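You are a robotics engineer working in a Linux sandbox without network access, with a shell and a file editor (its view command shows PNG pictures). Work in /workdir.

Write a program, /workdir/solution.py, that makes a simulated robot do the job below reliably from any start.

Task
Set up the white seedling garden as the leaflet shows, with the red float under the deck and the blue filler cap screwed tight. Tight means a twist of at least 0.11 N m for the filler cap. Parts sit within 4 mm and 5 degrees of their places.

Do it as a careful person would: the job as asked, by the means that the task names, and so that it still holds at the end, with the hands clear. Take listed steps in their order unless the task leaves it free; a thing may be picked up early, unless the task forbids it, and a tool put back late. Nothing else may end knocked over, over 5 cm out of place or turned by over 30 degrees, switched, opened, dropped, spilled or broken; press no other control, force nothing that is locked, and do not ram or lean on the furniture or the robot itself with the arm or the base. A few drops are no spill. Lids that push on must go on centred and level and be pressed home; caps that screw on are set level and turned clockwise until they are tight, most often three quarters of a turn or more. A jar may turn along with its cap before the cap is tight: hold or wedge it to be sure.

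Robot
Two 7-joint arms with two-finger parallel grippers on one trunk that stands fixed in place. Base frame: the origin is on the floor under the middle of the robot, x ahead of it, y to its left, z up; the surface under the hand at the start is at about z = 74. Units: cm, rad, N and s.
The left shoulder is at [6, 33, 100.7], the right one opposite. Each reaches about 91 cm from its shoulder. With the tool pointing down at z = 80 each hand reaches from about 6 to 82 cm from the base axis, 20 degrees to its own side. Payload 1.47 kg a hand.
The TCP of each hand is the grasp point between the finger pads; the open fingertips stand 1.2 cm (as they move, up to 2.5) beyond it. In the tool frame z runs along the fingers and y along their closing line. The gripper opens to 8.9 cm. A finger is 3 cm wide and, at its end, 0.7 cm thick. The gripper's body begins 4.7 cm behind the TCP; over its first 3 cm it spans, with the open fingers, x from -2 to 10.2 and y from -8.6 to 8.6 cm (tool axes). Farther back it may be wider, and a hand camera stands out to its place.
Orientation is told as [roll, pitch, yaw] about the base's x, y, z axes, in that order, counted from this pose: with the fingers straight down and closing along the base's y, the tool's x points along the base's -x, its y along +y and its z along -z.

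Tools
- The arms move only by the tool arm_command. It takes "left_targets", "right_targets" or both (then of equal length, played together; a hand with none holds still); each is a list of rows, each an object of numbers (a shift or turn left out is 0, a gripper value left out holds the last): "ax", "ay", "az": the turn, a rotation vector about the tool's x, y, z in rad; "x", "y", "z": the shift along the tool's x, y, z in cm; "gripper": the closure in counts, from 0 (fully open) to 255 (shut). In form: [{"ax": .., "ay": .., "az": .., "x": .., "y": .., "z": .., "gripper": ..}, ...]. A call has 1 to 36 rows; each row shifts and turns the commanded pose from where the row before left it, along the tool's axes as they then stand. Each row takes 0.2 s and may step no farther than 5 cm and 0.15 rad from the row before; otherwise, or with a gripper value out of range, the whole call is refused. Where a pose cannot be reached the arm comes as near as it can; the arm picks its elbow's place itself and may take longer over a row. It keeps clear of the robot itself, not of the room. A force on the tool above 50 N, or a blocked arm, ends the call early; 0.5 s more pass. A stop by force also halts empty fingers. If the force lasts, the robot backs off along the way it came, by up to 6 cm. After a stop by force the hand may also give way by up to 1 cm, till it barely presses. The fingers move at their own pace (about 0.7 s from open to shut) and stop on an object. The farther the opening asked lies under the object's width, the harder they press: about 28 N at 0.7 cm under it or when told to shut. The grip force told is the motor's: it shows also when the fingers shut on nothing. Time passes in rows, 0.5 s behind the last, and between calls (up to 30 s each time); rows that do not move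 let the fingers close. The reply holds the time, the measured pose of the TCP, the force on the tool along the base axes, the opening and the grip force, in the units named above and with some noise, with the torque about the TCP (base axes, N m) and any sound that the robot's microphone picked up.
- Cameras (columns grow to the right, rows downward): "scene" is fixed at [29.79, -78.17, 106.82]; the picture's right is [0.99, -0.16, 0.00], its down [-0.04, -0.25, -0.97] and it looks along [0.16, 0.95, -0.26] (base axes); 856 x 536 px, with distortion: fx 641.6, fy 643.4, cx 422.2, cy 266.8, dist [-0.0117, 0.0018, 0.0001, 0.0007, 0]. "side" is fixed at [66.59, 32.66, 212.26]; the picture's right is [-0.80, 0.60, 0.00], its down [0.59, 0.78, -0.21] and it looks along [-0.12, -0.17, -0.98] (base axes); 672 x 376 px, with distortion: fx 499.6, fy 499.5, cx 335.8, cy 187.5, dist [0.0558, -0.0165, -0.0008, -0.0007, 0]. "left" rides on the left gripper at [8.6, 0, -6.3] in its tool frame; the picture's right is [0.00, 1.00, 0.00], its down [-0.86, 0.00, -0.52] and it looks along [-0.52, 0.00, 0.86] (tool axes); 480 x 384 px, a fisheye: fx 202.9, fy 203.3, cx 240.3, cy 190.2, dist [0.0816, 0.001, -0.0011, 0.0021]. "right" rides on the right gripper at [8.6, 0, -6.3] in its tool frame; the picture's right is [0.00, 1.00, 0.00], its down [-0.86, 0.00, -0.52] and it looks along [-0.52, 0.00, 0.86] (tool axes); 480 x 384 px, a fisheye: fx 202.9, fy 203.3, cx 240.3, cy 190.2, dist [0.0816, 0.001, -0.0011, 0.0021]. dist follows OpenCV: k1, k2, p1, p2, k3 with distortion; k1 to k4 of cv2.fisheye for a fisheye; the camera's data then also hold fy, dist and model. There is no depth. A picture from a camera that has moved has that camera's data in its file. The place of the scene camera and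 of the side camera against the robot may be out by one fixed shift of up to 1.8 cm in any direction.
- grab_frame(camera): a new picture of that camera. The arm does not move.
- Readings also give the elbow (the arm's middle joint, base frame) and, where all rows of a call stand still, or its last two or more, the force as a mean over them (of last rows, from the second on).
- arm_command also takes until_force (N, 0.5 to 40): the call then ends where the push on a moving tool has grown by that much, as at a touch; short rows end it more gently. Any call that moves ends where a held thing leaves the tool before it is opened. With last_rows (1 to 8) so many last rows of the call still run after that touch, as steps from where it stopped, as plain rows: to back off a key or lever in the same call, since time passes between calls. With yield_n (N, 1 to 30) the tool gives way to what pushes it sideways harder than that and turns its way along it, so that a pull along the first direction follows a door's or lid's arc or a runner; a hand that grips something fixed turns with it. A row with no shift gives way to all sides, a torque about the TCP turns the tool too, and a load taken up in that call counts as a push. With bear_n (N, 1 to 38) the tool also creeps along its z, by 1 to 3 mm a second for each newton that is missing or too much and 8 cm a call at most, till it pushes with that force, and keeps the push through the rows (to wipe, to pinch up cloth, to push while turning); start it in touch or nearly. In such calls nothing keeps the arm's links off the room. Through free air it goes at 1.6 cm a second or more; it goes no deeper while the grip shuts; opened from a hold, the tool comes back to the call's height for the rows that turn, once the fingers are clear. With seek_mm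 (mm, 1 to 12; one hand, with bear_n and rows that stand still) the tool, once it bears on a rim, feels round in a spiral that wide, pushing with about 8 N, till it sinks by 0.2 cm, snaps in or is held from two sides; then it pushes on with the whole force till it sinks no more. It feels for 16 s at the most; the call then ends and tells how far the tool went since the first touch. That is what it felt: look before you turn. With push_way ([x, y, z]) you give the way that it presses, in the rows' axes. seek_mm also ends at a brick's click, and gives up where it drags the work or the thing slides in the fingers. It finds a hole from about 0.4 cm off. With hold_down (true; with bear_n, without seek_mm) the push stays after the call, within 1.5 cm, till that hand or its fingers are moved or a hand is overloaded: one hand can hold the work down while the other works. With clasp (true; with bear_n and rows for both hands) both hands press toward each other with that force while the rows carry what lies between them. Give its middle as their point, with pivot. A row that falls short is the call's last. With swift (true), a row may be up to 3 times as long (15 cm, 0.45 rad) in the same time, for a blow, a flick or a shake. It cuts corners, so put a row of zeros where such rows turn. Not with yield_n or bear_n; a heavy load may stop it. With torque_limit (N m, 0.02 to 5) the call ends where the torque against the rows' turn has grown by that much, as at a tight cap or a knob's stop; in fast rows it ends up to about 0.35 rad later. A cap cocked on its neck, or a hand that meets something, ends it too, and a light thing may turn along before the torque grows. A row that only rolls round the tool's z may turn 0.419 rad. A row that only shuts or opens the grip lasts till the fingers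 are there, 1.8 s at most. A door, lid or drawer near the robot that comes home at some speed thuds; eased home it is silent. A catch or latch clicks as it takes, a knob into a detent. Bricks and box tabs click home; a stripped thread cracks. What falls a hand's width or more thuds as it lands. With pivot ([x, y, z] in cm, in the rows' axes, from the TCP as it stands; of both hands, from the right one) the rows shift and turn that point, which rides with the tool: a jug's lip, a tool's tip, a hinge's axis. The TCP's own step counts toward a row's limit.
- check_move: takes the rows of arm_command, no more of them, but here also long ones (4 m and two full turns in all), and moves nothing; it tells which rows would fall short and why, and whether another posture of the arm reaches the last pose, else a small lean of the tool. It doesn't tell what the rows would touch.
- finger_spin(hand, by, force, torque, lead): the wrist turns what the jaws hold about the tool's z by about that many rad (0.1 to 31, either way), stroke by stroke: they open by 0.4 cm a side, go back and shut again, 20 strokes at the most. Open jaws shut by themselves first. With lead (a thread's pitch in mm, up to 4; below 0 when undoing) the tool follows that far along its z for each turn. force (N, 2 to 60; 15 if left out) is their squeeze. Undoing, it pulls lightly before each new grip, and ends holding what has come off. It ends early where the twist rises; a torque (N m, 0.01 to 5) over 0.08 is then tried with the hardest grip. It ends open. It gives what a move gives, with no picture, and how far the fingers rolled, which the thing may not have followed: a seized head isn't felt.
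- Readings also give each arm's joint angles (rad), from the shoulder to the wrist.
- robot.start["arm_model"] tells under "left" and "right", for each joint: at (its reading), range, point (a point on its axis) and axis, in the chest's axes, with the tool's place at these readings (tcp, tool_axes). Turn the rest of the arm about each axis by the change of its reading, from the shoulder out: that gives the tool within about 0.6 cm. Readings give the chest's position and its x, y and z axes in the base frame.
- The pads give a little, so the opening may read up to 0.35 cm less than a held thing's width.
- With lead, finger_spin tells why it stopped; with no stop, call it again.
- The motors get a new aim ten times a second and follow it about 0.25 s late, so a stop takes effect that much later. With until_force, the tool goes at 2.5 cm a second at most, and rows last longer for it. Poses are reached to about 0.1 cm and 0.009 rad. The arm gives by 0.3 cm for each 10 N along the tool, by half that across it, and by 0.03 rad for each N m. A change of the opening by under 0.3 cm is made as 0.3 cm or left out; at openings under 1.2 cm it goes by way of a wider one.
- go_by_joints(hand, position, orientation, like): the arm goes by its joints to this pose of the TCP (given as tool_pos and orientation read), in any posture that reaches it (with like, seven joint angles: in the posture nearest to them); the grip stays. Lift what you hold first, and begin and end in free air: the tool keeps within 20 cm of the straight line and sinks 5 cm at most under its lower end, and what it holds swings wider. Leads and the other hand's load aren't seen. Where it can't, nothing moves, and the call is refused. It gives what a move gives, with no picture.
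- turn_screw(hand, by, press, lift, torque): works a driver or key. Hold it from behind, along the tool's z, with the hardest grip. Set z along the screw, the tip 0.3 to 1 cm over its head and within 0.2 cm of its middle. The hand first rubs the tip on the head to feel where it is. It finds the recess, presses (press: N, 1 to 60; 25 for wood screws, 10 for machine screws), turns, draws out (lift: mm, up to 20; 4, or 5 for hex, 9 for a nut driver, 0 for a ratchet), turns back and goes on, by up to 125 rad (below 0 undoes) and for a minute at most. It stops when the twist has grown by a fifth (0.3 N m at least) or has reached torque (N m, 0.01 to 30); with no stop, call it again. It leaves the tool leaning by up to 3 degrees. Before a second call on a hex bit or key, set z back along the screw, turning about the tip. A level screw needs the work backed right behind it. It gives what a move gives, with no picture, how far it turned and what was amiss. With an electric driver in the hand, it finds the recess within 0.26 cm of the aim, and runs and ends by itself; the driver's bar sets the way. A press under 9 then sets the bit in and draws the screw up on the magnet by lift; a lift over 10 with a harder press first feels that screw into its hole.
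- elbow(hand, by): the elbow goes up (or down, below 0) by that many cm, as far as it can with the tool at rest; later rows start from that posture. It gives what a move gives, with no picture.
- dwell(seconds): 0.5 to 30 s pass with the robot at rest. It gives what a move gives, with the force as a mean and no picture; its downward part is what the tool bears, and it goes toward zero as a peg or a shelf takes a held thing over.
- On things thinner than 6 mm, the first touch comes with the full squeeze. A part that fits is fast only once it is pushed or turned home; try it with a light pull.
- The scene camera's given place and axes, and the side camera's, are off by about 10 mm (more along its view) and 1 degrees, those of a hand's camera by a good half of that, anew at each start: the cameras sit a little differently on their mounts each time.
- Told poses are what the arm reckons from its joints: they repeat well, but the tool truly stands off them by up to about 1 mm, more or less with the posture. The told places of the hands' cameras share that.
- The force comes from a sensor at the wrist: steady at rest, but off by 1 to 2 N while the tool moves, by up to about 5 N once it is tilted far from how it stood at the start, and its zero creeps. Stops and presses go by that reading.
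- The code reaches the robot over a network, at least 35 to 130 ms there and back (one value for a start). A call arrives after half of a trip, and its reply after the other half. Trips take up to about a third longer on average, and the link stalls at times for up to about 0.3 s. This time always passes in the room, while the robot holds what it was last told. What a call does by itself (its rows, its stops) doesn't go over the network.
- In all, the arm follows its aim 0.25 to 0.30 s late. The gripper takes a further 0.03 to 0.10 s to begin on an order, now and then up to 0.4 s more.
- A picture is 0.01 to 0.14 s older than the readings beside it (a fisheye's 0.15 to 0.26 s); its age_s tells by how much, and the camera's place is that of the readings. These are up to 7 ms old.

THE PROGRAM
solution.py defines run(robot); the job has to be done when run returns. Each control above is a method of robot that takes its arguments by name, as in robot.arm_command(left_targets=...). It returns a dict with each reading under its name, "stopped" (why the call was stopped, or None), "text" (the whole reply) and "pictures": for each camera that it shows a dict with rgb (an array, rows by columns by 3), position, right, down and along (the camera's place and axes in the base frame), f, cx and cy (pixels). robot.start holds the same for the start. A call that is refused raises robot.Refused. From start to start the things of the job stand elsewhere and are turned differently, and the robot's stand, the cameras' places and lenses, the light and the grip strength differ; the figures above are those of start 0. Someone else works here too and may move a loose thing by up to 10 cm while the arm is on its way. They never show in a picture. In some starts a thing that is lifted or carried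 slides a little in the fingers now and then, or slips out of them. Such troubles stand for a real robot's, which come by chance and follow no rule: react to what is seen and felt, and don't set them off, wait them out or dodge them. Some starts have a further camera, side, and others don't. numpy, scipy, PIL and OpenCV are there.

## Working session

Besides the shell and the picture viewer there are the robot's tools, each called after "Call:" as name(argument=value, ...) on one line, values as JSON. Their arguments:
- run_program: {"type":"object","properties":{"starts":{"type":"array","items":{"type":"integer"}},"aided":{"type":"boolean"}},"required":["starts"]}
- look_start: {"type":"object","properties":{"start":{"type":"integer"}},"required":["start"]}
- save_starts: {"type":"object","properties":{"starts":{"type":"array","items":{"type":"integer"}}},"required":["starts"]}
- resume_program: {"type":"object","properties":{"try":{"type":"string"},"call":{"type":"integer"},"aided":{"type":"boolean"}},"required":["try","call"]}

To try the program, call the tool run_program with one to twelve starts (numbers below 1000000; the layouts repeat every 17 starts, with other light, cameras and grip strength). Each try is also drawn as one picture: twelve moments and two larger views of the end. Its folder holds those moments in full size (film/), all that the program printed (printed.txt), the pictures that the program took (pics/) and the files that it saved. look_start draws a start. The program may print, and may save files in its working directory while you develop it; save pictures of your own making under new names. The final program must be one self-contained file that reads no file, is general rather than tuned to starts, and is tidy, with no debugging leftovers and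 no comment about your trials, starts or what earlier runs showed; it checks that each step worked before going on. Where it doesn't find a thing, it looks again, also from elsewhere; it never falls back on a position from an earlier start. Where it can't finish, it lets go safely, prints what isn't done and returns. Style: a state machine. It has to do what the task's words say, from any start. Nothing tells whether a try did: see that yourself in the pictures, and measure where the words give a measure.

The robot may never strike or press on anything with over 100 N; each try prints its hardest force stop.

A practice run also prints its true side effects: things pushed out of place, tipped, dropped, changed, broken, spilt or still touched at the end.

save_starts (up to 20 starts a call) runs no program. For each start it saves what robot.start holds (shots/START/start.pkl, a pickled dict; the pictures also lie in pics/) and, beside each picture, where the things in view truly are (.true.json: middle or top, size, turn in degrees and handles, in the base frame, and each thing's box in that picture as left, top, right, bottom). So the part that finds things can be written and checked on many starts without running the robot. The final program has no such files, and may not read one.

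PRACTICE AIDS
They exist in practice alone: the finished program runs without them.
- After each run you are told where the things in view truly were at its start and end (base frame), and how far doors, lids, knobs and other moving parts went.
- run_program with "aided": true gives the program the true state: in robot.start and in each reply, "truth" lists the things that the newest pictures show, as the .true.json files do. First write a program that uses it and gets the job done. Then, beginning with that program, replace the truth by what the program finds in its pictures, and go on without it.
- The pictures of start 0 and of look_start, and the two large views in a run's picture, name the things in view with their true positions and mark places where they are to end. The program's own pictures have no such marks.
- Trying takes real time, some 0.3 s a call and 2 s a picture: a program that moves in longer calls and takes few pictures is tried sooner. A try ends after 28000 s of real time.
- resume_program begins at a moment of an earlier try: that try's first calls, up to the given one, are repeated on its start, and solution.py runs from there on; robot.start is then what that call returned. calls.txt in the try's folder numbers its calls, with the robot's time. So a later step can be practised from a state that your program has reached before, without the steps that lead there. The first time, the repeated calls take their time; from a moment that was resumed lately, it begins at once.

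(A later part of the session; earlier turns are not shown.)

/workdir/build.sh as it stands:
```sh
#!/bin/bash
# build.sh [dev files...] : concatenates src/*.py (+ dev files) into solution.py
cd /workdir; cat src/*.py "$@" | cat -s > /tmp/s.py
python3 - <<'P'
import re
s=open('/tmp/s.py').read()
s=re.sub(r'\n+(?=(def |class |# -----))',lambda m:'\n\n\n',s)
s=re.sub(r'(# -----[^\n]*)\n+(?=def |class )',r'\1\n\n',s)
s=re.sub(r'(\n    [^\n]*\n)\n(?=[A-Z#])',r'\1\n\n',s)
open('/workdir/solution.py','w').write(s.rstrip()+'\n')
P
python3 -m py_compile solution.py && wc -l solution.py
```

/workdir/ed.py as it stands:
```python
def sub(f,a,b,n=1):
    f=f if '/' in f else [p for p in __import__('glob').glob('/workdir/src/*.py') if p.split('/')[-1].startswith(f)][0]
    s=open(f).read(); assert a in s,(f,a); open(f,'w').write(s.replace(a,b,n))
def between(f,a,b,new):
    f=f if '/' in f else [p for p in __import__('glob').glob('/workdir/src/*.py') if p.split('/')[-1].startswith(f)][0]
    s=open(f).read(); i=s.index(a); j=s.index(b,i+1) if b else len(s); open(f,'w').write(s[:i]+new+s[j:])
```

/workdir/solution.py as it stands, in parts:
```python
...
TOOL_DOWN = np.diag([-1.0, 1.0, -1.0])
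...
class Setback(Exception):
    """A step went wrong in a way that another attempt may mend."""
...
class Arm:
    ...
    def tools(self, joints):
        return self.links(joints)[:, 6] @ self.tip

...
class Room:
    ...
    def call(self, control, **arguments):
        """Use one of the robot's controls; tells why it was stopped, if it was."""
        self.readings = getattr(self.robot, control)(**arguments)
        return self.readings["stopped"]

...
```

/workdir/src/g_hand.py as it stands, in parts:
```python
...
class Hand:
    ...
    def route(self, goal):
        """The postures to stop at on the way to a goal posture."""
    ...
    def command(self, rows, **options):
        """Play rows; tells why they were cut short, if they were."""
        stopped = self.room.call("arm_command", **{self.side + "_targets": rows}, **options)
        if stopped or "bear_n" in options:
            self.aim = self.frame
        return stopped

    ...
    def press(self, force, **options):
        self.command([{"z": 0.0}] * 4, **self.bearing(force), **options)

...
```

```bash
cd /workdir && f=$(ls runs/039_*149*/trace.txt); a=$(grep -n "APPROACH.*purple" $f | head -1 | cut -d: -f1); sed -n "$a,$((a+78))p" $f | grep -v "  go \|  pic" | cut -c1-175
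```

```text
[551] APPROACH t=800 purple marker [ 68.74 -23.44] right tilt 0.15
  arm  [67.88,8.84,92.81] m[-0.02 -0.03 -0.14] F [0.6,-0.3,-0.3] T [0.04,0.08,0.0] w 3.81 g 0.1 el -17.61 1.3s 
    fit rack 0.76 510 d [ 0.03 -0.03  0.    0.    0.   -0.36]
    fit purple marker 0.90 60 d [-0.   -0.01  0.    0.    0.    0.  ]
[555] GRASP t=804
  arm  [69.02,-23.47,88.14] m[0.   0.03 0.15] F [0.5,-0.4,0.2] T [0.05,0.08,-0.02] w 3.81 g 0.0 el -29.61 1.0s 
  arm {'until_force': 4.0} [68.96,-23.57,83.84] m[-0.06 -0.07 -0.15] F [0.5,-0.1,0.0] T [0.0,0.08,-0.01] w 3.81 g 0.0 el -29.58 2.2s 
    fit rack 0.72 863 d [-0.   -0.    0.    0.    0.   -0.03]
    fit purple marker 0.91 120 d [-0.01  0.   -0.    0.    0.   -0.  ]
  arm {'until_force': 4.0} [68.94,-23.54,80.3] m[-0.07 -0.04 -0.19] F [0.1,-0.1,-0.1] T [0.01,0.04,-0.01] w 3.81 g 0.0 el -29.51 2.2s 
    fit rack 0.70 1148 d [ 0.   -0.    0.    0.    0.   -0.01]
    fit purple marker 0.90 176 d [-0.  0. -0.  0.  0.  0.]
  arm  [68.94,-23.54,80.34] m[-0.07 -0.04 -0.15] F [0.2,-0.1,-0.1] T [0.0,0.04,0.0] w 3.81 g 0.1 el -29.51 1.1s 
  arm  [68.97,-23.54,80.37] m[-0.04 -0.04 -0.12] F [0.3,0.0,0.2] T [-0.01,0.06,-0.01] w 2.4 g 28.3 el -29.51 1.1s 
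  arm  [68.88,-23.58,89.18] m[-0.09 -0.04 -0.19] F [0.4,-0.5,-0.9] T [0.06,0.08,-0.01] w 2.4 g 27.7 el -29.72 1.4s 
[565] CARRY t=815
[568] AIM t=821
    fit purple marker 0.74 39 d [-0.09 -0.01 -0.08  0.03 -0.19  0.  ]
    best purple marker 0.78 40 d [ 0.55 -0.03 -0.64  0.04 -3.25 -0.  ] lean 0.06
    fit tank 0.72 257 d [ 0.04  0.05  0.    0.    0.   -0.01]
  arm {'until_force': 4.0} [68.79,2.12,87.67] m[-0.03 -0.   -0.01] F [0.3,0.1,-0.4] T [-0.01,0.05,-0.02] w 2.4 g 27.3 el -20.0 1.9s 
    fit purple marker 0.78 81 d [-0.1  -0.03 -0.08  0.06 -0.18 -0.  ]
    fit tank 0.71 497 d [ 0.   -0.    0.    0.    0.   -0.02]
  arm {'until_force': 4.0} [68.8,2.11,87.68] m[-0.01 -0.03  0.01] F [0.3,0.2,-0.3] T [-0.03,0.05,-0.02] w 2.4 g 28.0 el -20.0 1.0s 
[574] SEAT t=826
  arm {'until_force': 4.0} [68.81,2.13,86.97] m[-0.   -0.01  1.6 ] F [-0.6,-0.1,0.7] T [0.0,0.07,-0.01] w 2.4 g 28.1 el -19.99 2.0s stopped in row 7 ): the force on the tool c
  arm {'bear_n': 5} [68.73,2.09,86.24] m[-0.08 -0.04 -0.73] F [0.2,-0.1,-0.5] T [0.01,0.03,-0.01] w 2.4 g 27.9 el -19.99 1.4s 
  arm  [68.74,2.11,86.28] m[0.01 0.02 0.04] F [0.3,-0.1,-0.5] T [0.0,0.04,-0.01] w 2.4 g 27.8 el -19.99 0.8s 
  arm  [68.86,2.13,89.49] m[0.12 0.02 0.02] F [0.1,-0.6,-0.7] T [0.08,0.0,-0.01] w 2.4 g 28.1 el -20.1 1.9s 
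[578] AIM t=832
    fit purple marker 0.75 43 d [-0.1  -0.02 -0.1   0.03 -0.15 -0.  ]
    best purple marker 0.76 42 d [-0.44 -0.03  0.12  0.04  1.7  -0.  ] lean 0.03
    fit tank 0.74 256 d [ 0.02 -0.04  0.    0.    0.    0.03]
  arm {'until_force': 4.0} [69.04,2.07,87.65] m[ 0.05 -0.02 -0.  ] F [0.1,-0.6,-0.2] T [0.08,0.03,0.0] w 2.4 g 28.1 el -20.1 1.6s 
    fit purple marker 0.79 83 d [-0.09 -0.02 -0.1   0.04 -0.09 -0.01]
    fit tank 0.74 504 d [-0.    0.01  0.    0.    0.    0.02]
  arm {'until_force': 4.0} [69.03,2.1,87.69] m[ 0.03 -0.01  0.03] F [0.3,-0.6,-0.3] T [0.08,0.05,0.0] w 2.4 g 28.0 el -20.1 1.0s 
[584] SEAT t=837
  arm {'until_force': 4.0} [69.07,2.14,87.05] m[0.07 0.03 1.69] F [0.3,-0.3,0.3] T [0.01,0.06,-0.02] w 2.4 g 28.1 el -19.99 1.9s stopped in row 7 ): the force on the tool chan
  arm {'bear_n': 5} [69.16,2.19,87.05] m[0.09 0.05 0.  ] F [-0.3,0.0,4.3] T [0.05,0.07,0.0] w 2.4 g 27.7 el -19.99 1.4s 
  arm  [69.07,2.21,87.06] m[-0.09  0.02  0.01] F [1.1,0.3,2.1] T [0.05,0.01,-0.02] w 2.4 g 28.0 el -20.0 0.8s 
  arm  [69.05,2.14,89.19] m[-0.02 -0.07 -0.26] F [0.5,0.0,-0.4] T [-0.01,0.07,-0.01] w 2.4 g 28.0 el -20.01 1.6s 
[588] AIM t=842
    fit purple marker 0.76 42 d [-0.09 -0.01 -0.08  0.01 -0.15 -0.  ]
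    fit tank 0.74 255 d [-0.01  0.    0.    0.    0.   -0.05]
  arm {'until_force': 4.0} [68.71,2.03,87.7] m[ 0.02 -0.04  0.02] F [0.5,-0.1,-0.2] T [0.0,0.08,-0.02] w 2.4 g 27.8 el -20.2 1.6s 
    fit purple marker 0.81 85 d [-0.1  -0.03 -0.09  0.05 -0.19 -0.  ]
    fit tank 0.74 505 d [0.   0.   0.   0.   0.   0.02]
  arm {'until_force': 4.0} [68.71,2.04,87.72] m[ 0.04 -0.06  0.05] F [0.4,-0.1,-0.2] T [0.01,0.07,-0.02] w 2.4 g 28.1 el -20.2 1.0s 
[594] SEAT t=847
  arm {'until_force': 4.0} [68.7,2.11,85.85] m[0.03 0.01 0.48] F [0.8,0.0,0.7] T [0.03,0.07,-0.02] w 2.4 g 27.6 el -20.2 3.1s stopped in row 12d): the force on the tool change
  arm {'bear_n': 5} [68.71,2.12,85.84] m[ 0.01  0.01 -0.01] F [0.6,-0.2,4.1] T [0.04,0.03,-0.01] w 2.4 g 28.1 el -20.2 1.4s 
  arm  [68.7,2.1,85.84] m[-0.01 -0.02  0.  ] F [0.7,0.4,2.6] T [0.08,0.03,-0.01] w 2.4 g 27.7 el -20.29 0.8s 
[597] RELEASE t=852 off [-0.09  0.04  0.07  0.46 -0.3   0.37]
  arm  [68.63,2.09,85.71] m[-0.07 -0.01 -0.13] F [0.2,-0.3,-0.4] T [0.04,0.03,-0.02] w 3.19 g 0.0 el -20.2 0.9s 
  arm  [68.65,2.07,92.72] m[ 0.02 -0.02  0.01] F [0.2,-0.3,0.1] T [0.03,0.04,-0.01] w 3.19 g 0.1 el -20.4 1.6s 
[599] CHECK t=855
    fit tank 0.65 242 d [0.   0.   0.   0.   0.   0.02]
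    fit purple marker 0.86 58 d [ 0.01 -0.01  0.01  0.02  0.01  0.06]
    fit purple marker 0.86 58 d [-0.01 -0.01  0.07  0.16 -0.6   0.57]
[601] CHOOSE t=856
[601] APPROACH t=856 yellow marker [ 58.79 -22.89] right tilt 0.00
  arm  [68.64,2.07,92.67] m[ 0.01 -0.02 -0.04] F [0.3,-0.1,-0.2] T [0.01,0.04,-0.01] w 3.81 g 0.0 el -20.4 1.4s 
```

```bash
cd /workdir && f=$(ls runs/039_*149*/trace.txt); a=$(grep -n "met something" $f | head -1 | cut -d: -f1); sed -n "$((a-32)),$((a+75))p" $f | grep -v "  go \|  pic" | cut -c1-175
```

```text
    fit rack 0.71 238 d [ 0.05 -0.04  0.    0.    0.   -0.23]
    fit post 0.77 75 d [-0.2  -0.04 -0.    0.    0.   -0.  ]
[642] GRASP t=911
  arm  [74.02,-26.27,98.92] m[-0.05  0.    0.04] F [0.2,-0.3,-0.5] T [0.01,-0.01,0.0] w 3.23 g 0.1 el -29.8 1.1s 
  arm {'until_force': 4.0} [74.01,-26.26,94.94] m[-0.06  0.01  0.06] F [0.0,-0.4,-0.7] T [0.02,-0.06,0.02] w 3.23 g 0.0 el -29.29 2.2s 
    fit rack 0.67 446 d [-0.02  0.01  0.    0.    0.    0.19]
    fit post 0.79 152 d [ 0.04 -0.01 -0.    0.    0.    0.  ]
  arm {'until_force': 4.0} [74.04,-26.24,91.41] m[-0.06  0.01  0.03] F [0.0,-0.3,-0.5] T [0.01,-0.04,0.01] w 3.23 g 0.0 el -28.7 2.2s 
    fit rack 0.67 651 d [-0.03 -0.01  0.    0.    0.    0.19]
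    fit post 0.80 229 d [ 0.02 -0.01 -0.    0.    0.   -0.  ]
  arm  [74.05,-26.26,91.45] m[-0.06 -0.01  0.07] F [0.0,-0.4,-0.5] T [0.02,-0.04,0.02] w 3.23 g 0.1 el -28.7 1.1s 
  arm  [74.05,-26.26,91.45] m[-0.06 -0.01  0.07] F [0.1,-0.3,-0.5] T [0.02,-0.02,0.0] w 1.36 g 28.2 el -28.7 1.1s 
  arm  [74.0,-26.29,100.47] m[-0.05 -0.03  0.02] F [0.4,-0.3,-1.1] T [0.0,-0.03,-0.01] w 1.36 g 27.6 el -29.89 1.4s 
[652] CARRY t=922
[659] AIM t=931
    fit post 0.77 46 d [ 0.03  0.    0.02 -0.    0.47 -0.  ]
    fit tank 0.80 174 d [0.04 0.   0.   0.   0.   0.22]
  arm {'until_force': 4.0} [70.53,17.99,98.18] m[ 0.02 -0.01  0.53] F [0.3,-0.4,2.6] T [0.01,0.08,0.02] w 1.36 g 28.4 el -16.79 1.9s 
    fit post 0.80 89 d [-0.06  0.03 -0.07 -0.12 -0.21 -0.09]
    fit tank 0.83 355 d [-0.01  0.    0.    0.    0.    0.01]
  arm {'until_force': 4.0} [70.52,17.96,98.17] m[-0.06 -0.15  0.54] F [0.7,-0.1,0.0] T [0.07,0.0,0.02] w 1.36 g 28.1 el -16.91 1.2s stopped in row 1 ): the force on the tool c
SAY Setback: the post met something over its seat
[665] RECOVER t=937
  arm {'until_force': 8} [70.51,17.89,101.07] m[-0.01 -0.07 -0.1 ] F [0.3,-0.2,-0.9] T [0.05,0.0,0.01] w 1.36 g 27.8 el -16.99 1.8s 
[666] EXAMINE t=938
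    fit post 0.69 179 d [ 0.    0.04 -0.03 -0.07 -0.69 -0.04]
    best post 0.74 204 d [-0.25  0.01  0.62 -0.05 -2.16 -0.04] lean 0.05
[675] CARRY t=951
[676] AIM t=956
    fit post 0.82 44 d [0.01 0.   0.   0.02 0.52 0.01]
    fit tank 0.88 161 d [ 0.02 -0.    0.    0.    0.   -0.03]
  arm {'until_force': 4.0} [70.6,18.15,97.62] m[-0.    0.01  0.02] F [0.7,0.1,-1.0] T [0.09,-0.09,0.0] w 1.36 g 27.8 el -16.79 2.7s 
    fit post 0.74 76 d [ 0.01 -0.01  0.    0.06  0.63  0.05]
    best post 0.80 113 d [ 1.56 -0.01 -0.51 -0.03  0.4  -0.03] lean 0.00
    fit tank 0.88 326 d [-0.01  0.    0.    0.    0.   -0.01]
  arm {'until_force': 4.0} [70.6,18.15,97.64] m[-0.    0.02  0.04] F [0.5,0.0,-0.7] T [0.08,-0.08,0.0] w 1.36 g 28.3 el -16.79 1.9s 
[682] SEAT t=963
  arm {'until_force': 4.0} [70.63,18.16,94.57] m[0.03 0.03 1.57] F [0.5,-0.4,0.4] T [0.11,-0.01,0.04] w 1.36 g 28.4 el -16.59 4.5s stopped in row 19d): the force on the tool c
  arm {'bear_n': 8,'seek_mm': 4} [70.7,18.2,94.45] m[ 0.07  0.04 -0.12] F [-0.5,-0.3,7.7] T [0.16,0.04,0.03] w 1.36 g 28.3 el -16.68 17.4s 
     ! [('the right tool went since the first touch', [0.04, 0.03, -0.14])]
  arm  [70.66,18.12,94.43] m[-0.04 -0.08 -0.02] F [0.9,0.4,3.8] T [0.23,-0.11,0.04] w 1.36 g 27.7 el -16.69 0.7s 
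  arm  [70.71,18.02,98.94] m[ 0.05 -0.1  -0.44] F [0.4,-0.4,-1.0] T [0.08,-0.01,0.02] w 1.36 g 27.9 el -16.9 2.6s 
[686] EXAMINE t=988
    fit post 0.69 180 d [0.07 0.   0.01 0.   0.28 0.  ]
    best post 0.78 209 d [-0.61  0.    0.97  0.01 -0.45  0.01] lean 0.01
    fit post 0.84 53 d [ 0.01  0.02  0.01 -0.03  0.21 -0.01]
[695] CARRY t=998
[696] AIM t=1002
    fit post 0.80 51 d [ 0.05 -0.04  0.03  0.14  0.83  0.09]
    fit tank 0.86 180 d [-0.23  0.07  0.    0.    0.   -0.97]
  arm {'until_force': 4.0} [70.46,17.87,98.78] m[-0.03 -0.06  0.05] F [0.2,0.0,-0.2] T [-0.01,0.02,-0.02] w 1.36 g 27.7 el -16.91 1.9s 
    fit post 0.82 95 d [ 0.02  0.    0.03 -0.02  0.26 -0.01]
    fit tank 0.85 369 d [-0.    0.    0.    0.    0.   -0.04]
  arm {'until_force': 4.0} [70.52,18.0,98.82] m[0.03 0.01 0.08] F [-0.3,-0.5,-0.3] T [0.05,-0.04,0.0] w 1.36 g 28.1 el -16.91 1.2s 
[702] SEAT t=1008
  arm {'until_force': 4.0} [70.42,18.0,94.47] m[-0.07  0.01  0.33] F [-0.5,-0.2,2.8] T [0.06,0.09,0.01] w 1.36 g 28.2 el -16.61 5.1s 
  arm {'bear_n': 8} [70.43,18.0,94.45] m[-0.06  0.01  0.31] F [-0.8,-0.2,6.7] T [0.07,0.06,0.01] w 1.36 g 27.5 el -16.61 1.4s 
  arm  [70.41,18.03,94.46] m[-0.02  0.03  0.01] F [-0.4,0.3,3.7] T [0.12,-0.01,-0.01] w 1.36 g 27.4 el -16.61 0.8s 
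[705] RELEASE t=1015 off [  0.05   0.05  -0.07   0.3    0.37 -59.94]
  arm  [70.41,18.05,94.45] m[ 0.    0.02 -0.01] F [0.2,-0.2,-0.2] T [0.04,0.0,0.0] w 2.24 g 0.1 el -16.61 1.3s 
  arm  [70.45,17.99,101.02] m[ 0.04 -0.06 -0.43] F [0.1,-0.3,-0.2] T [0.04,-0.01,0.01] w 2.24 g 0.0 el -17.0 1.6s 
[707] CHECK t=1018
    fit tank 0.77 251 d [-0.    0.02  0.    0.    0.   -0.09]
    fit post 0.75 71 d [-0.09  0.12  0.    0.05 -0.15  0.  ]
    fit post 0.85 91 d [-0.22  0.34  0.11  1.58  0.84 -0.  ]
[709] CHOOSE t=1019
[709] APPROACH t=1019 post at the cap's end [ 75.52 -21.28] right tilt 0.15
  arm  [70.46,17.99,101.02] m[ 0.05 -0.06 -0.43] F [0.2,-0.2,-0.3] T [0.05,0.0,0.01] w 3.23 g 0.1 el -17.0 1.5s 
    fit rack 0.74 358 d [0.06 0.09 0.   0.   0.   0.28]
    fit post 0.79 74 d [ 0.05  0.03 -0.    0.    0.    0.  ]
[713] GRASP t=1023
  arm  [75.35,-21.19,98.73] m[-0.03 -0.02  0.04] F [0.0,0.1,-0.3] T [-0.01,-0.01,-0.02] w 3.23 g 0.1 el -28.7 1.1s 
  arm {'until_force': 4.0} [75.33,-21.15,94.68] m[-0.05  0.02 -0.01] F [0.2,-0.1,-0.1] T [0.02,0.03,-0.01] w 3.23 g 0.0 el -29.01 2.2s 
    fit rack 0.75 659 d [-0.01  0.    0.    0.    0.   -0.07]
    fit post 0.79 146 d [-0.02  0.01 -0.    0.    0.    0.  ]
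```

```bash
cd /workdir && python3 - <<'E'
from ed import *
sub('g','''[{"z": 0.0}] * 4''','''[{"z": 0.0}] * 8''')
E
f=$(ls runs/039_*159*/trace.txt); a=$(grep -n "found no way" $f | head -1 | cut -d: -f1); sed -n "$((a-12)),$((a+42))p" $f | grep -v "  pic" | cut -c1-260; grep -c "found no way\|Refused\|refused" runs/03[2-9]_*/trace.txt | grep -v ":0"
```

```text
    fit tank 0.70 797 d [ 0.02 -0.01  0.    0.    0.   -0.04]
    fit dome 0.64 174 d [-0.08 -0.05 -0.   -0.07  0.11  0.  ]
    fit dome 0.65 178 d [ 0.04 -0.17  0.11  1.18  1.54 -0.  ]
    fit dome 0.62 174 d [ 0.01 -0.01  0.09 -0.06 -0.3   0.  ]
    fit dome 0.63 149 d [ 0.09 -0.27 -0.2   6.09  0.95 -0.  ]
    fit dome 0.63 172 d [ 0.07 -0.12  0.12 -0.1  -0.89 -0.  ]
    fit dome 0.62 131 d [-0.06 -0.45 -0.33  8.63 -6.67  0.  ]
[524] CHOOSE t=790
[524] APPROACH t=790 green marker [ 59.32 -20.32] right tilt 0.45
  go left [ 30.  32. 114.] q [ 0.02 -0.75  0.01  2.17  0.01  1.72 -2.11] dq 0.02 dp 0.07 w 7.96 4.5s 
  arm  [30.03,-46.0,114.0] m[ 0.03 -0.    0.  ] F [-0.3,-0.6,-0.5] T [0.11,-0.04,-0.01] w 3.8 g 0.2 el -26.1 1.2s 
SAY Setback: it found no way there; nothing moved
[527] RECOVER t=796
[527] CHOOSE t=796
[527] SEARCH t=796
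  go right [ 51.21 -16.23  96.74] q [ 0.22  0.04  0.14  1.99 -0.01  1.11 -2.31] dq 0.12 dp 0.10 w 3.8 2.9s 
  arm  [51.24,-16.24,96.75] m[ 0.03 -0.01  0.01] F [-0.4,-0.6,-0.4] T [0.11,-0.06,-0.01] w 7.96 g 0.1 el -30.89 2.0s 
  go right [ 45.93 -19.43  94.48] q [ 0.37 -0.26 -0.01  2.44 -0.13  0.78 -2.63] dq 0.01 dp 0.08 w 7.96 1.7s 
  go right [ 58.98 -29.39  96.74] q [ 0.13  0.2  -0.07  1.79  0.02  1.15  1.66] dq 0.07 dp 0.06 w 7.96 5.8s 
    best green marker 0.88 169 d [-0.01 -0.12  0.05 -1.01  0.97 -4.24] lean 0.02
  go right [ 58.   -17.93  90.06] q [ 0.22  0.3   0.07  1.85 -0.03  0.99 -1.77] dq 0.07 dp 0.04 w 7.96 6.4s 
  go right [ 56.55 -20.21  90.06] q [-0.49  0.33  0.81  1.94 -0.29  0.98 -2.62] dq 0.01 dp 0.05 w 7.96 1.9s 
  go right [ 59.24 -23.21  90.06] q [0.16 0.3  0.02 1.85 0.   0.99 1.79] dq 0.02 dp 0.05 w 7.96 5.9s 
    best green marker 0.86 341 d [0.03 0.06 0.01 0.67 0.02 3.87] lean 0.02
    best green marker 0.66 210 d [ -0.07   0.01  -1.26   1.57   0.38 176.21] lean 0.00
    PIN green marker True [ 59.39 -20.37  77.56] lean 0.02 
[546] CHOOSE t=830
[546] APPROACH t=830 green marker [ 59.35 -20.38] right tilt 0.45
  arm  [59.26,-23.21,90.11] m[ 0.02 -0.    0.05] F [-0.5,-0.3,-0.4] T [0.05,-0.06,-0.01] w 3.88 g 0.1 el -30.7 4.4s 
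  go right [ 58.73 -20.32  89.77] q [-0.79  0.24  1.05  2.23 -0.77  0.47  0.88] dq 0.03 dp 0.03 w 3.88 2.1s 
    fit green marker 0.85 59 d [-0.01 -0.01  0.   -0.   -0.    0.11]
[550] GRASP t=837
  arm  [58.68,-20.31,88.23] m[-0.04  0.03 -0.04] F [-0.9,-0.4,-0.2] T [0.06,-0.13,0.02] w 3.88 g 0.0 el -37.01 1.2s 
  arm {'until_force': 4.0} [58.72,-20.32,84.25] m[ 0.    0.02 -0.02] F [-0.4,-0.5,-0.2] T [0.08,-0.07,0.03] w 3.88 g 0.1 el -37.69 2.3s 
    fit green marker 0.88 119 d [ 0.02  0.01  0.   -0.   -0.    0.03]
  arm {'until_force': 4.0} [58.71,-20.33,80.77] m[-0.03 -0.    0.  ] F [-0.4,-0.6,-0.3] T [0.09,-0.08,0.03] w 3.88 g 0.1 el -37.92 2.2s 
    fit green marker 0.89 178 d [-0.   -0.01  0.   -0.    0.    0.02]
  arm  [58.7,-20.34,80.78] m[-0.03 -0.    0.01] F [-0.3,-0.5,-0.3] T [0.08,-0.06,0.02] w 3.88 g 0.1 el -37.92 1.0s 
  arm  [58.7,-20.34,80.79] m[-0.03 -0.    0.02] F [-0.4,-0.6,0.0] T [0.1,-0.08,0.03] w 2.4 g 21.9 el -37.92 1.2s 
  arm  [58.68,-20.35,89.77] m[-0.02 -0.01 -0.02] F [-0.2,-0.4,-0.8] T [0.05,-0.08,0.02] w 2.4 g 22.0 el -36.42 1.5s 
[560] CARRY t=849
  go right [ 60.73 -13.91  89.91] q [-0.32  0.31  0.73  2.06 -0.77  0.56  1.03] dq 0.03 dp 0.08 w 2.4 1.5s 
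  go right [62.78 -7.51 90.04] q [ 0.04  0.41  0.48  1.87 -0.73  0.65  1.11] dq 0.02 dp 0.07 w 2.4 1.2s 
  go right [64.82 -1.12 90.16] q [ 0.34  0.53  0.26  1.64 -0.64  0.73  1.12] dq 0.02 dp 0.04 w 2.4 2.1s 
  go right [66.86  5.28 90.29] q [ 0.58  0.7   0.07  1.36 -0.48  0.8   1.01] dq 0.01 dp 0.13 w 2.4 1.3s 
runs/039_start159/trace.txt:1
```

```bash
cd /workdir && python3 - <<'E'
from ed import *
between('g','    def travel(self, goal):','    def command(','''    def go(self, joints):
        """Go straight to a posture; a way that the robot won't take at once is taken in halves."""
        tool = self.arm.tools(joints[None])[0]
        angles = Rotation.from_matrix(tool[:3, :3] @ TOOL_DOWN).as_euler("xyz")
        try:
            stopped = self.room.call("go_by_joints", hand=self.side, position=tool[:3, 3].tolist(),
                                     orientation=angles.tolist(), like=joints.tolist())
        except self.room.robot.Refused:
            if np.abs(joints - self.joints).max() < 0.4:
                raise
            self.go((self.joints + joints) / 2)
            return self.go(joints)
        self.aim = tool
        if stopped or self.riders and not self.grips:
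            raise Setback(f"the {self.side} arm was stopped, or lost its load, on its way")

    def travel(self, goal):
        """Go to a posture through free air."""
        for joints in self.route(goal):
            self.trail.append(joints)
            self.go(joints)

''')
E
sed -n '/def go(self/,/def command/p' src/g_hand.py; ./build.sh dev/log.py; python3 -c "import ast;ast.parse(open('solution.py').read())"
```

```text
    def go(self, joints):
        """Go straight to a posture; a way that the robot won't take at once is taken in halves."""
        tool = self.arm.tools(joints[None])[0]
        angles = Rotation.from_matrix(tool[:3, :3] @ TOOL_DOWN).as_euler("xyz")
        try:
            stopped = self.room.call("go_by_joints", hand=self.side, position=tool[:3, 3].tolist(),
                                     orientation=angles.tolist(), like=joints.tolist())
        except self.room.robot.Refused:
            if np.abs(joints - self.joints).max() < 0.4:
                raise
            self.go((self.joints + joints) / 2)
            return self.go(joints)
        self.aim = tool
        if stopped or self.riders and not self.grips:
            raise Setback(f"the {self.side} arm was stopped, or lost its load, on its way")

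    def travel(self, goal):
        """Go to a posture through free air."""
        for joints in self.route(goal):
            self.trail.append(joints)
            self.go(joints)

    def command(self, rows, **options):
2292 solution.py
```

```bash
cd /workdir && python3 - <<'E'
from ed import *
sub('g','''            self.trail.append(joints)
            self.go(joints)
''','''            self.go(joints)
''')
sub('g','''        self.aim = tool
        if stopped or self.riders''','''        self.aim = tool
        self.trail.append(joints)
        if stopped or self.riders''')
E
./build.sh dev/log.py; cat dev/drop.py; cat sum.py
```

```text
2292 solution.py
# practice hook: let go of some parts on purpose during their carry, or grip them off their planned hold
def _rng():
    if 'rng' not in DEV:
        r = DEV['rng'] = np.random.default_rng(int(abs(sum(DEV['start']['left_joint angles']) * 1e6 + LOG[0][2]['rgb'].sum())) if LOG else 1)
        groups = [[s.name for s in st] for st in STAGES]
        picks = r.choice(len(groups), size=NDROPS + NSLIDES, replace=False, p=np.array(WEIGHTS) / sum(WEIGHTS))
        names = [str(r.choice(groups[k])) for k in picks]
        DEV['drops'], DEV['slides'] = names[:NDROPS], names[NDROPS:]
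        note('HOOK plan', DEV['drops'], DEV['slides'])
    return DEV['rng']
NDROPS, NSLIDES, WEIGHTS = 2, 0, [1.5, 1, 1.3, .6, .6, .6, 2, 2, 1.3]
_travel = Hand.travel
def travel(self, goal):
    job = DEV['job']; r = _rng()
    if self.riders and DEV['state'] == 'carry' and job.step.base and job.step.name in DEV['drops']:
        stops = np.vstack([self.joints, self.route(goal)]); DEV['drops'].remove(job.step.name)
        places = self.arm.tools(stops)[:, :3, 3]; s = np.r_[0, np.cumsum(norm(np.diff(places, axis=0)) + 1e-3)]
        mid = r.uniform(0.05, .95) * s[-1]; half = min(mid, s[-1] - mid, r.uniform(3, 9)); u = mid - half; k = max(np.searchsorted(s, u), 1)
        for joints in list(stops[1:k]) + [np.array([np.interp(u, s, c) for c in stops.T])]:
            tool = self.arm.tools(joints[None])[0]
            self.room.call("go_by_joints", hand=self.side, position=tool[:3, 3].tolist(), orientation=Rotation.from_matrix(tool[:3, :3] @ TOOL_DOWN).as_euler("xyz").tolist(), like=joints.tolist())
            self.trail.append(joints)
        way = (np.array([np.interp(mid + half, s, c) for c in places.T]) - tool[:3, 3]) / 5; way[2] = max(way[2], 0)
        d = dict(zip('xyz', (self.frame[:3, :3].T @ way).tolist()))
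        note('HOOK drop', job.step.name, 'at', job.part.middle + 2.5 * way, 'speed', round(5 * norm(way)))
        self.command([d, d, d, {**d, 'gripper': int(np.interp(self.opening + 2, *GRIP_COUNTS))}, d]); self.set_opening(0); self.aim = self.frame
        raise Setback(f"the {self.side} arm was stopped, or lost its load, on its way")
    _travel(self, goal)
Hand.travel = travel
_open_to = Hand.set_opening
def set_opening(self, opening):
    job = DEV['job']; r = _rng()
    if opening == 0 and DEV['state'] == 'grasp' and job.step.name in DEV['slides']:
        DEV['slides'].remove(job.step.name); first = self.frame
        off = pose((0, 0, r.uniform(0, 0.6))) @ first @ nudge((r.uniform(-1, 1), 0, 0, 0, r.uniform(-.2, .2), 0)); off = raised(off, 1.6 * norm(turn_of(inverse(first) @ off)))
        self.shift(off, until_force=3); DEV['fake'] = inverse(first) @ job.part.frame
        note('HOOK slide', job.step.name, six(inverse(self.frame) @ first))
    _open_to(self, opening)
Hand.set_opening = set_opening
_carry = Job.carry
def _fooled(job):
    if DEV.get('fake') is not None: job.part.local = DEV.pop('fake')
    return _carry(job)
_fooled.__name__ = 'carry'
Job.carry = _fooled
#!/usr/bin/env python3
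"""sum.py RUN [start..] : events per start"""
import sys,glob,re
for d in sorted(glob.glob(f'/workdir/runs/{sys.argv[1]}_*'),key=lambda d:int(d.split('start')[1])):
    if sys.argv[2:] and d.split('start')[1] not in sys.argv[2:]: continue
    print('==',d.split('/')[-1]); step=''; state=''; pic=''; seats=0; call=''
    for l in open(d+'/trace.txt'):
        l=re.sub(r' +',' ',l.strip()).replace('[ ','[').replace(' ]',']')
        m=re.match(r'\[(\d+)\] (\w+) t=\d+ ?(.*)',l)
        if m:
            call,state=m[1],m[2]
            if state=='APPROACH':
                if seats>1: print(f'  {step}: {seats} tries')
                step=re.sub(r" at the| in the|'s end| cost \S+|\[.*\] ",'',m[3]); seats=0
            seats+=state=='SEAT'
            if state in ('EXAMINE','PUT_DOWN','DRAW'): print(f'  {call} {state} {step}')
        elif l.startswith('pic'): pic=l[4:]
        elif l.startswith(('SAY','!','DOUBT','PIN','HOOK')) and 'first touch' not in l and not l.startswith("! [('hardest"): print(f'  {call} {state[:4]} p{pic} {step}: {l[:110]}')
        elif l.startswith('fit') and ' e [' in l and state!='CHECK':
            e=[float(x) for x in l.split(' e [')[1][:-1].split()]; sh=float(re.search(r' (\d\.\d\d) \d+ d',l)[1])
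            if max(map(abs,e))>0.35 and seats==0: print(f'  {call} {state[:4]} p{pic} {step}: {l[:110]}')
    if seats>1: print(f'  {step}: {seats} tries')
```

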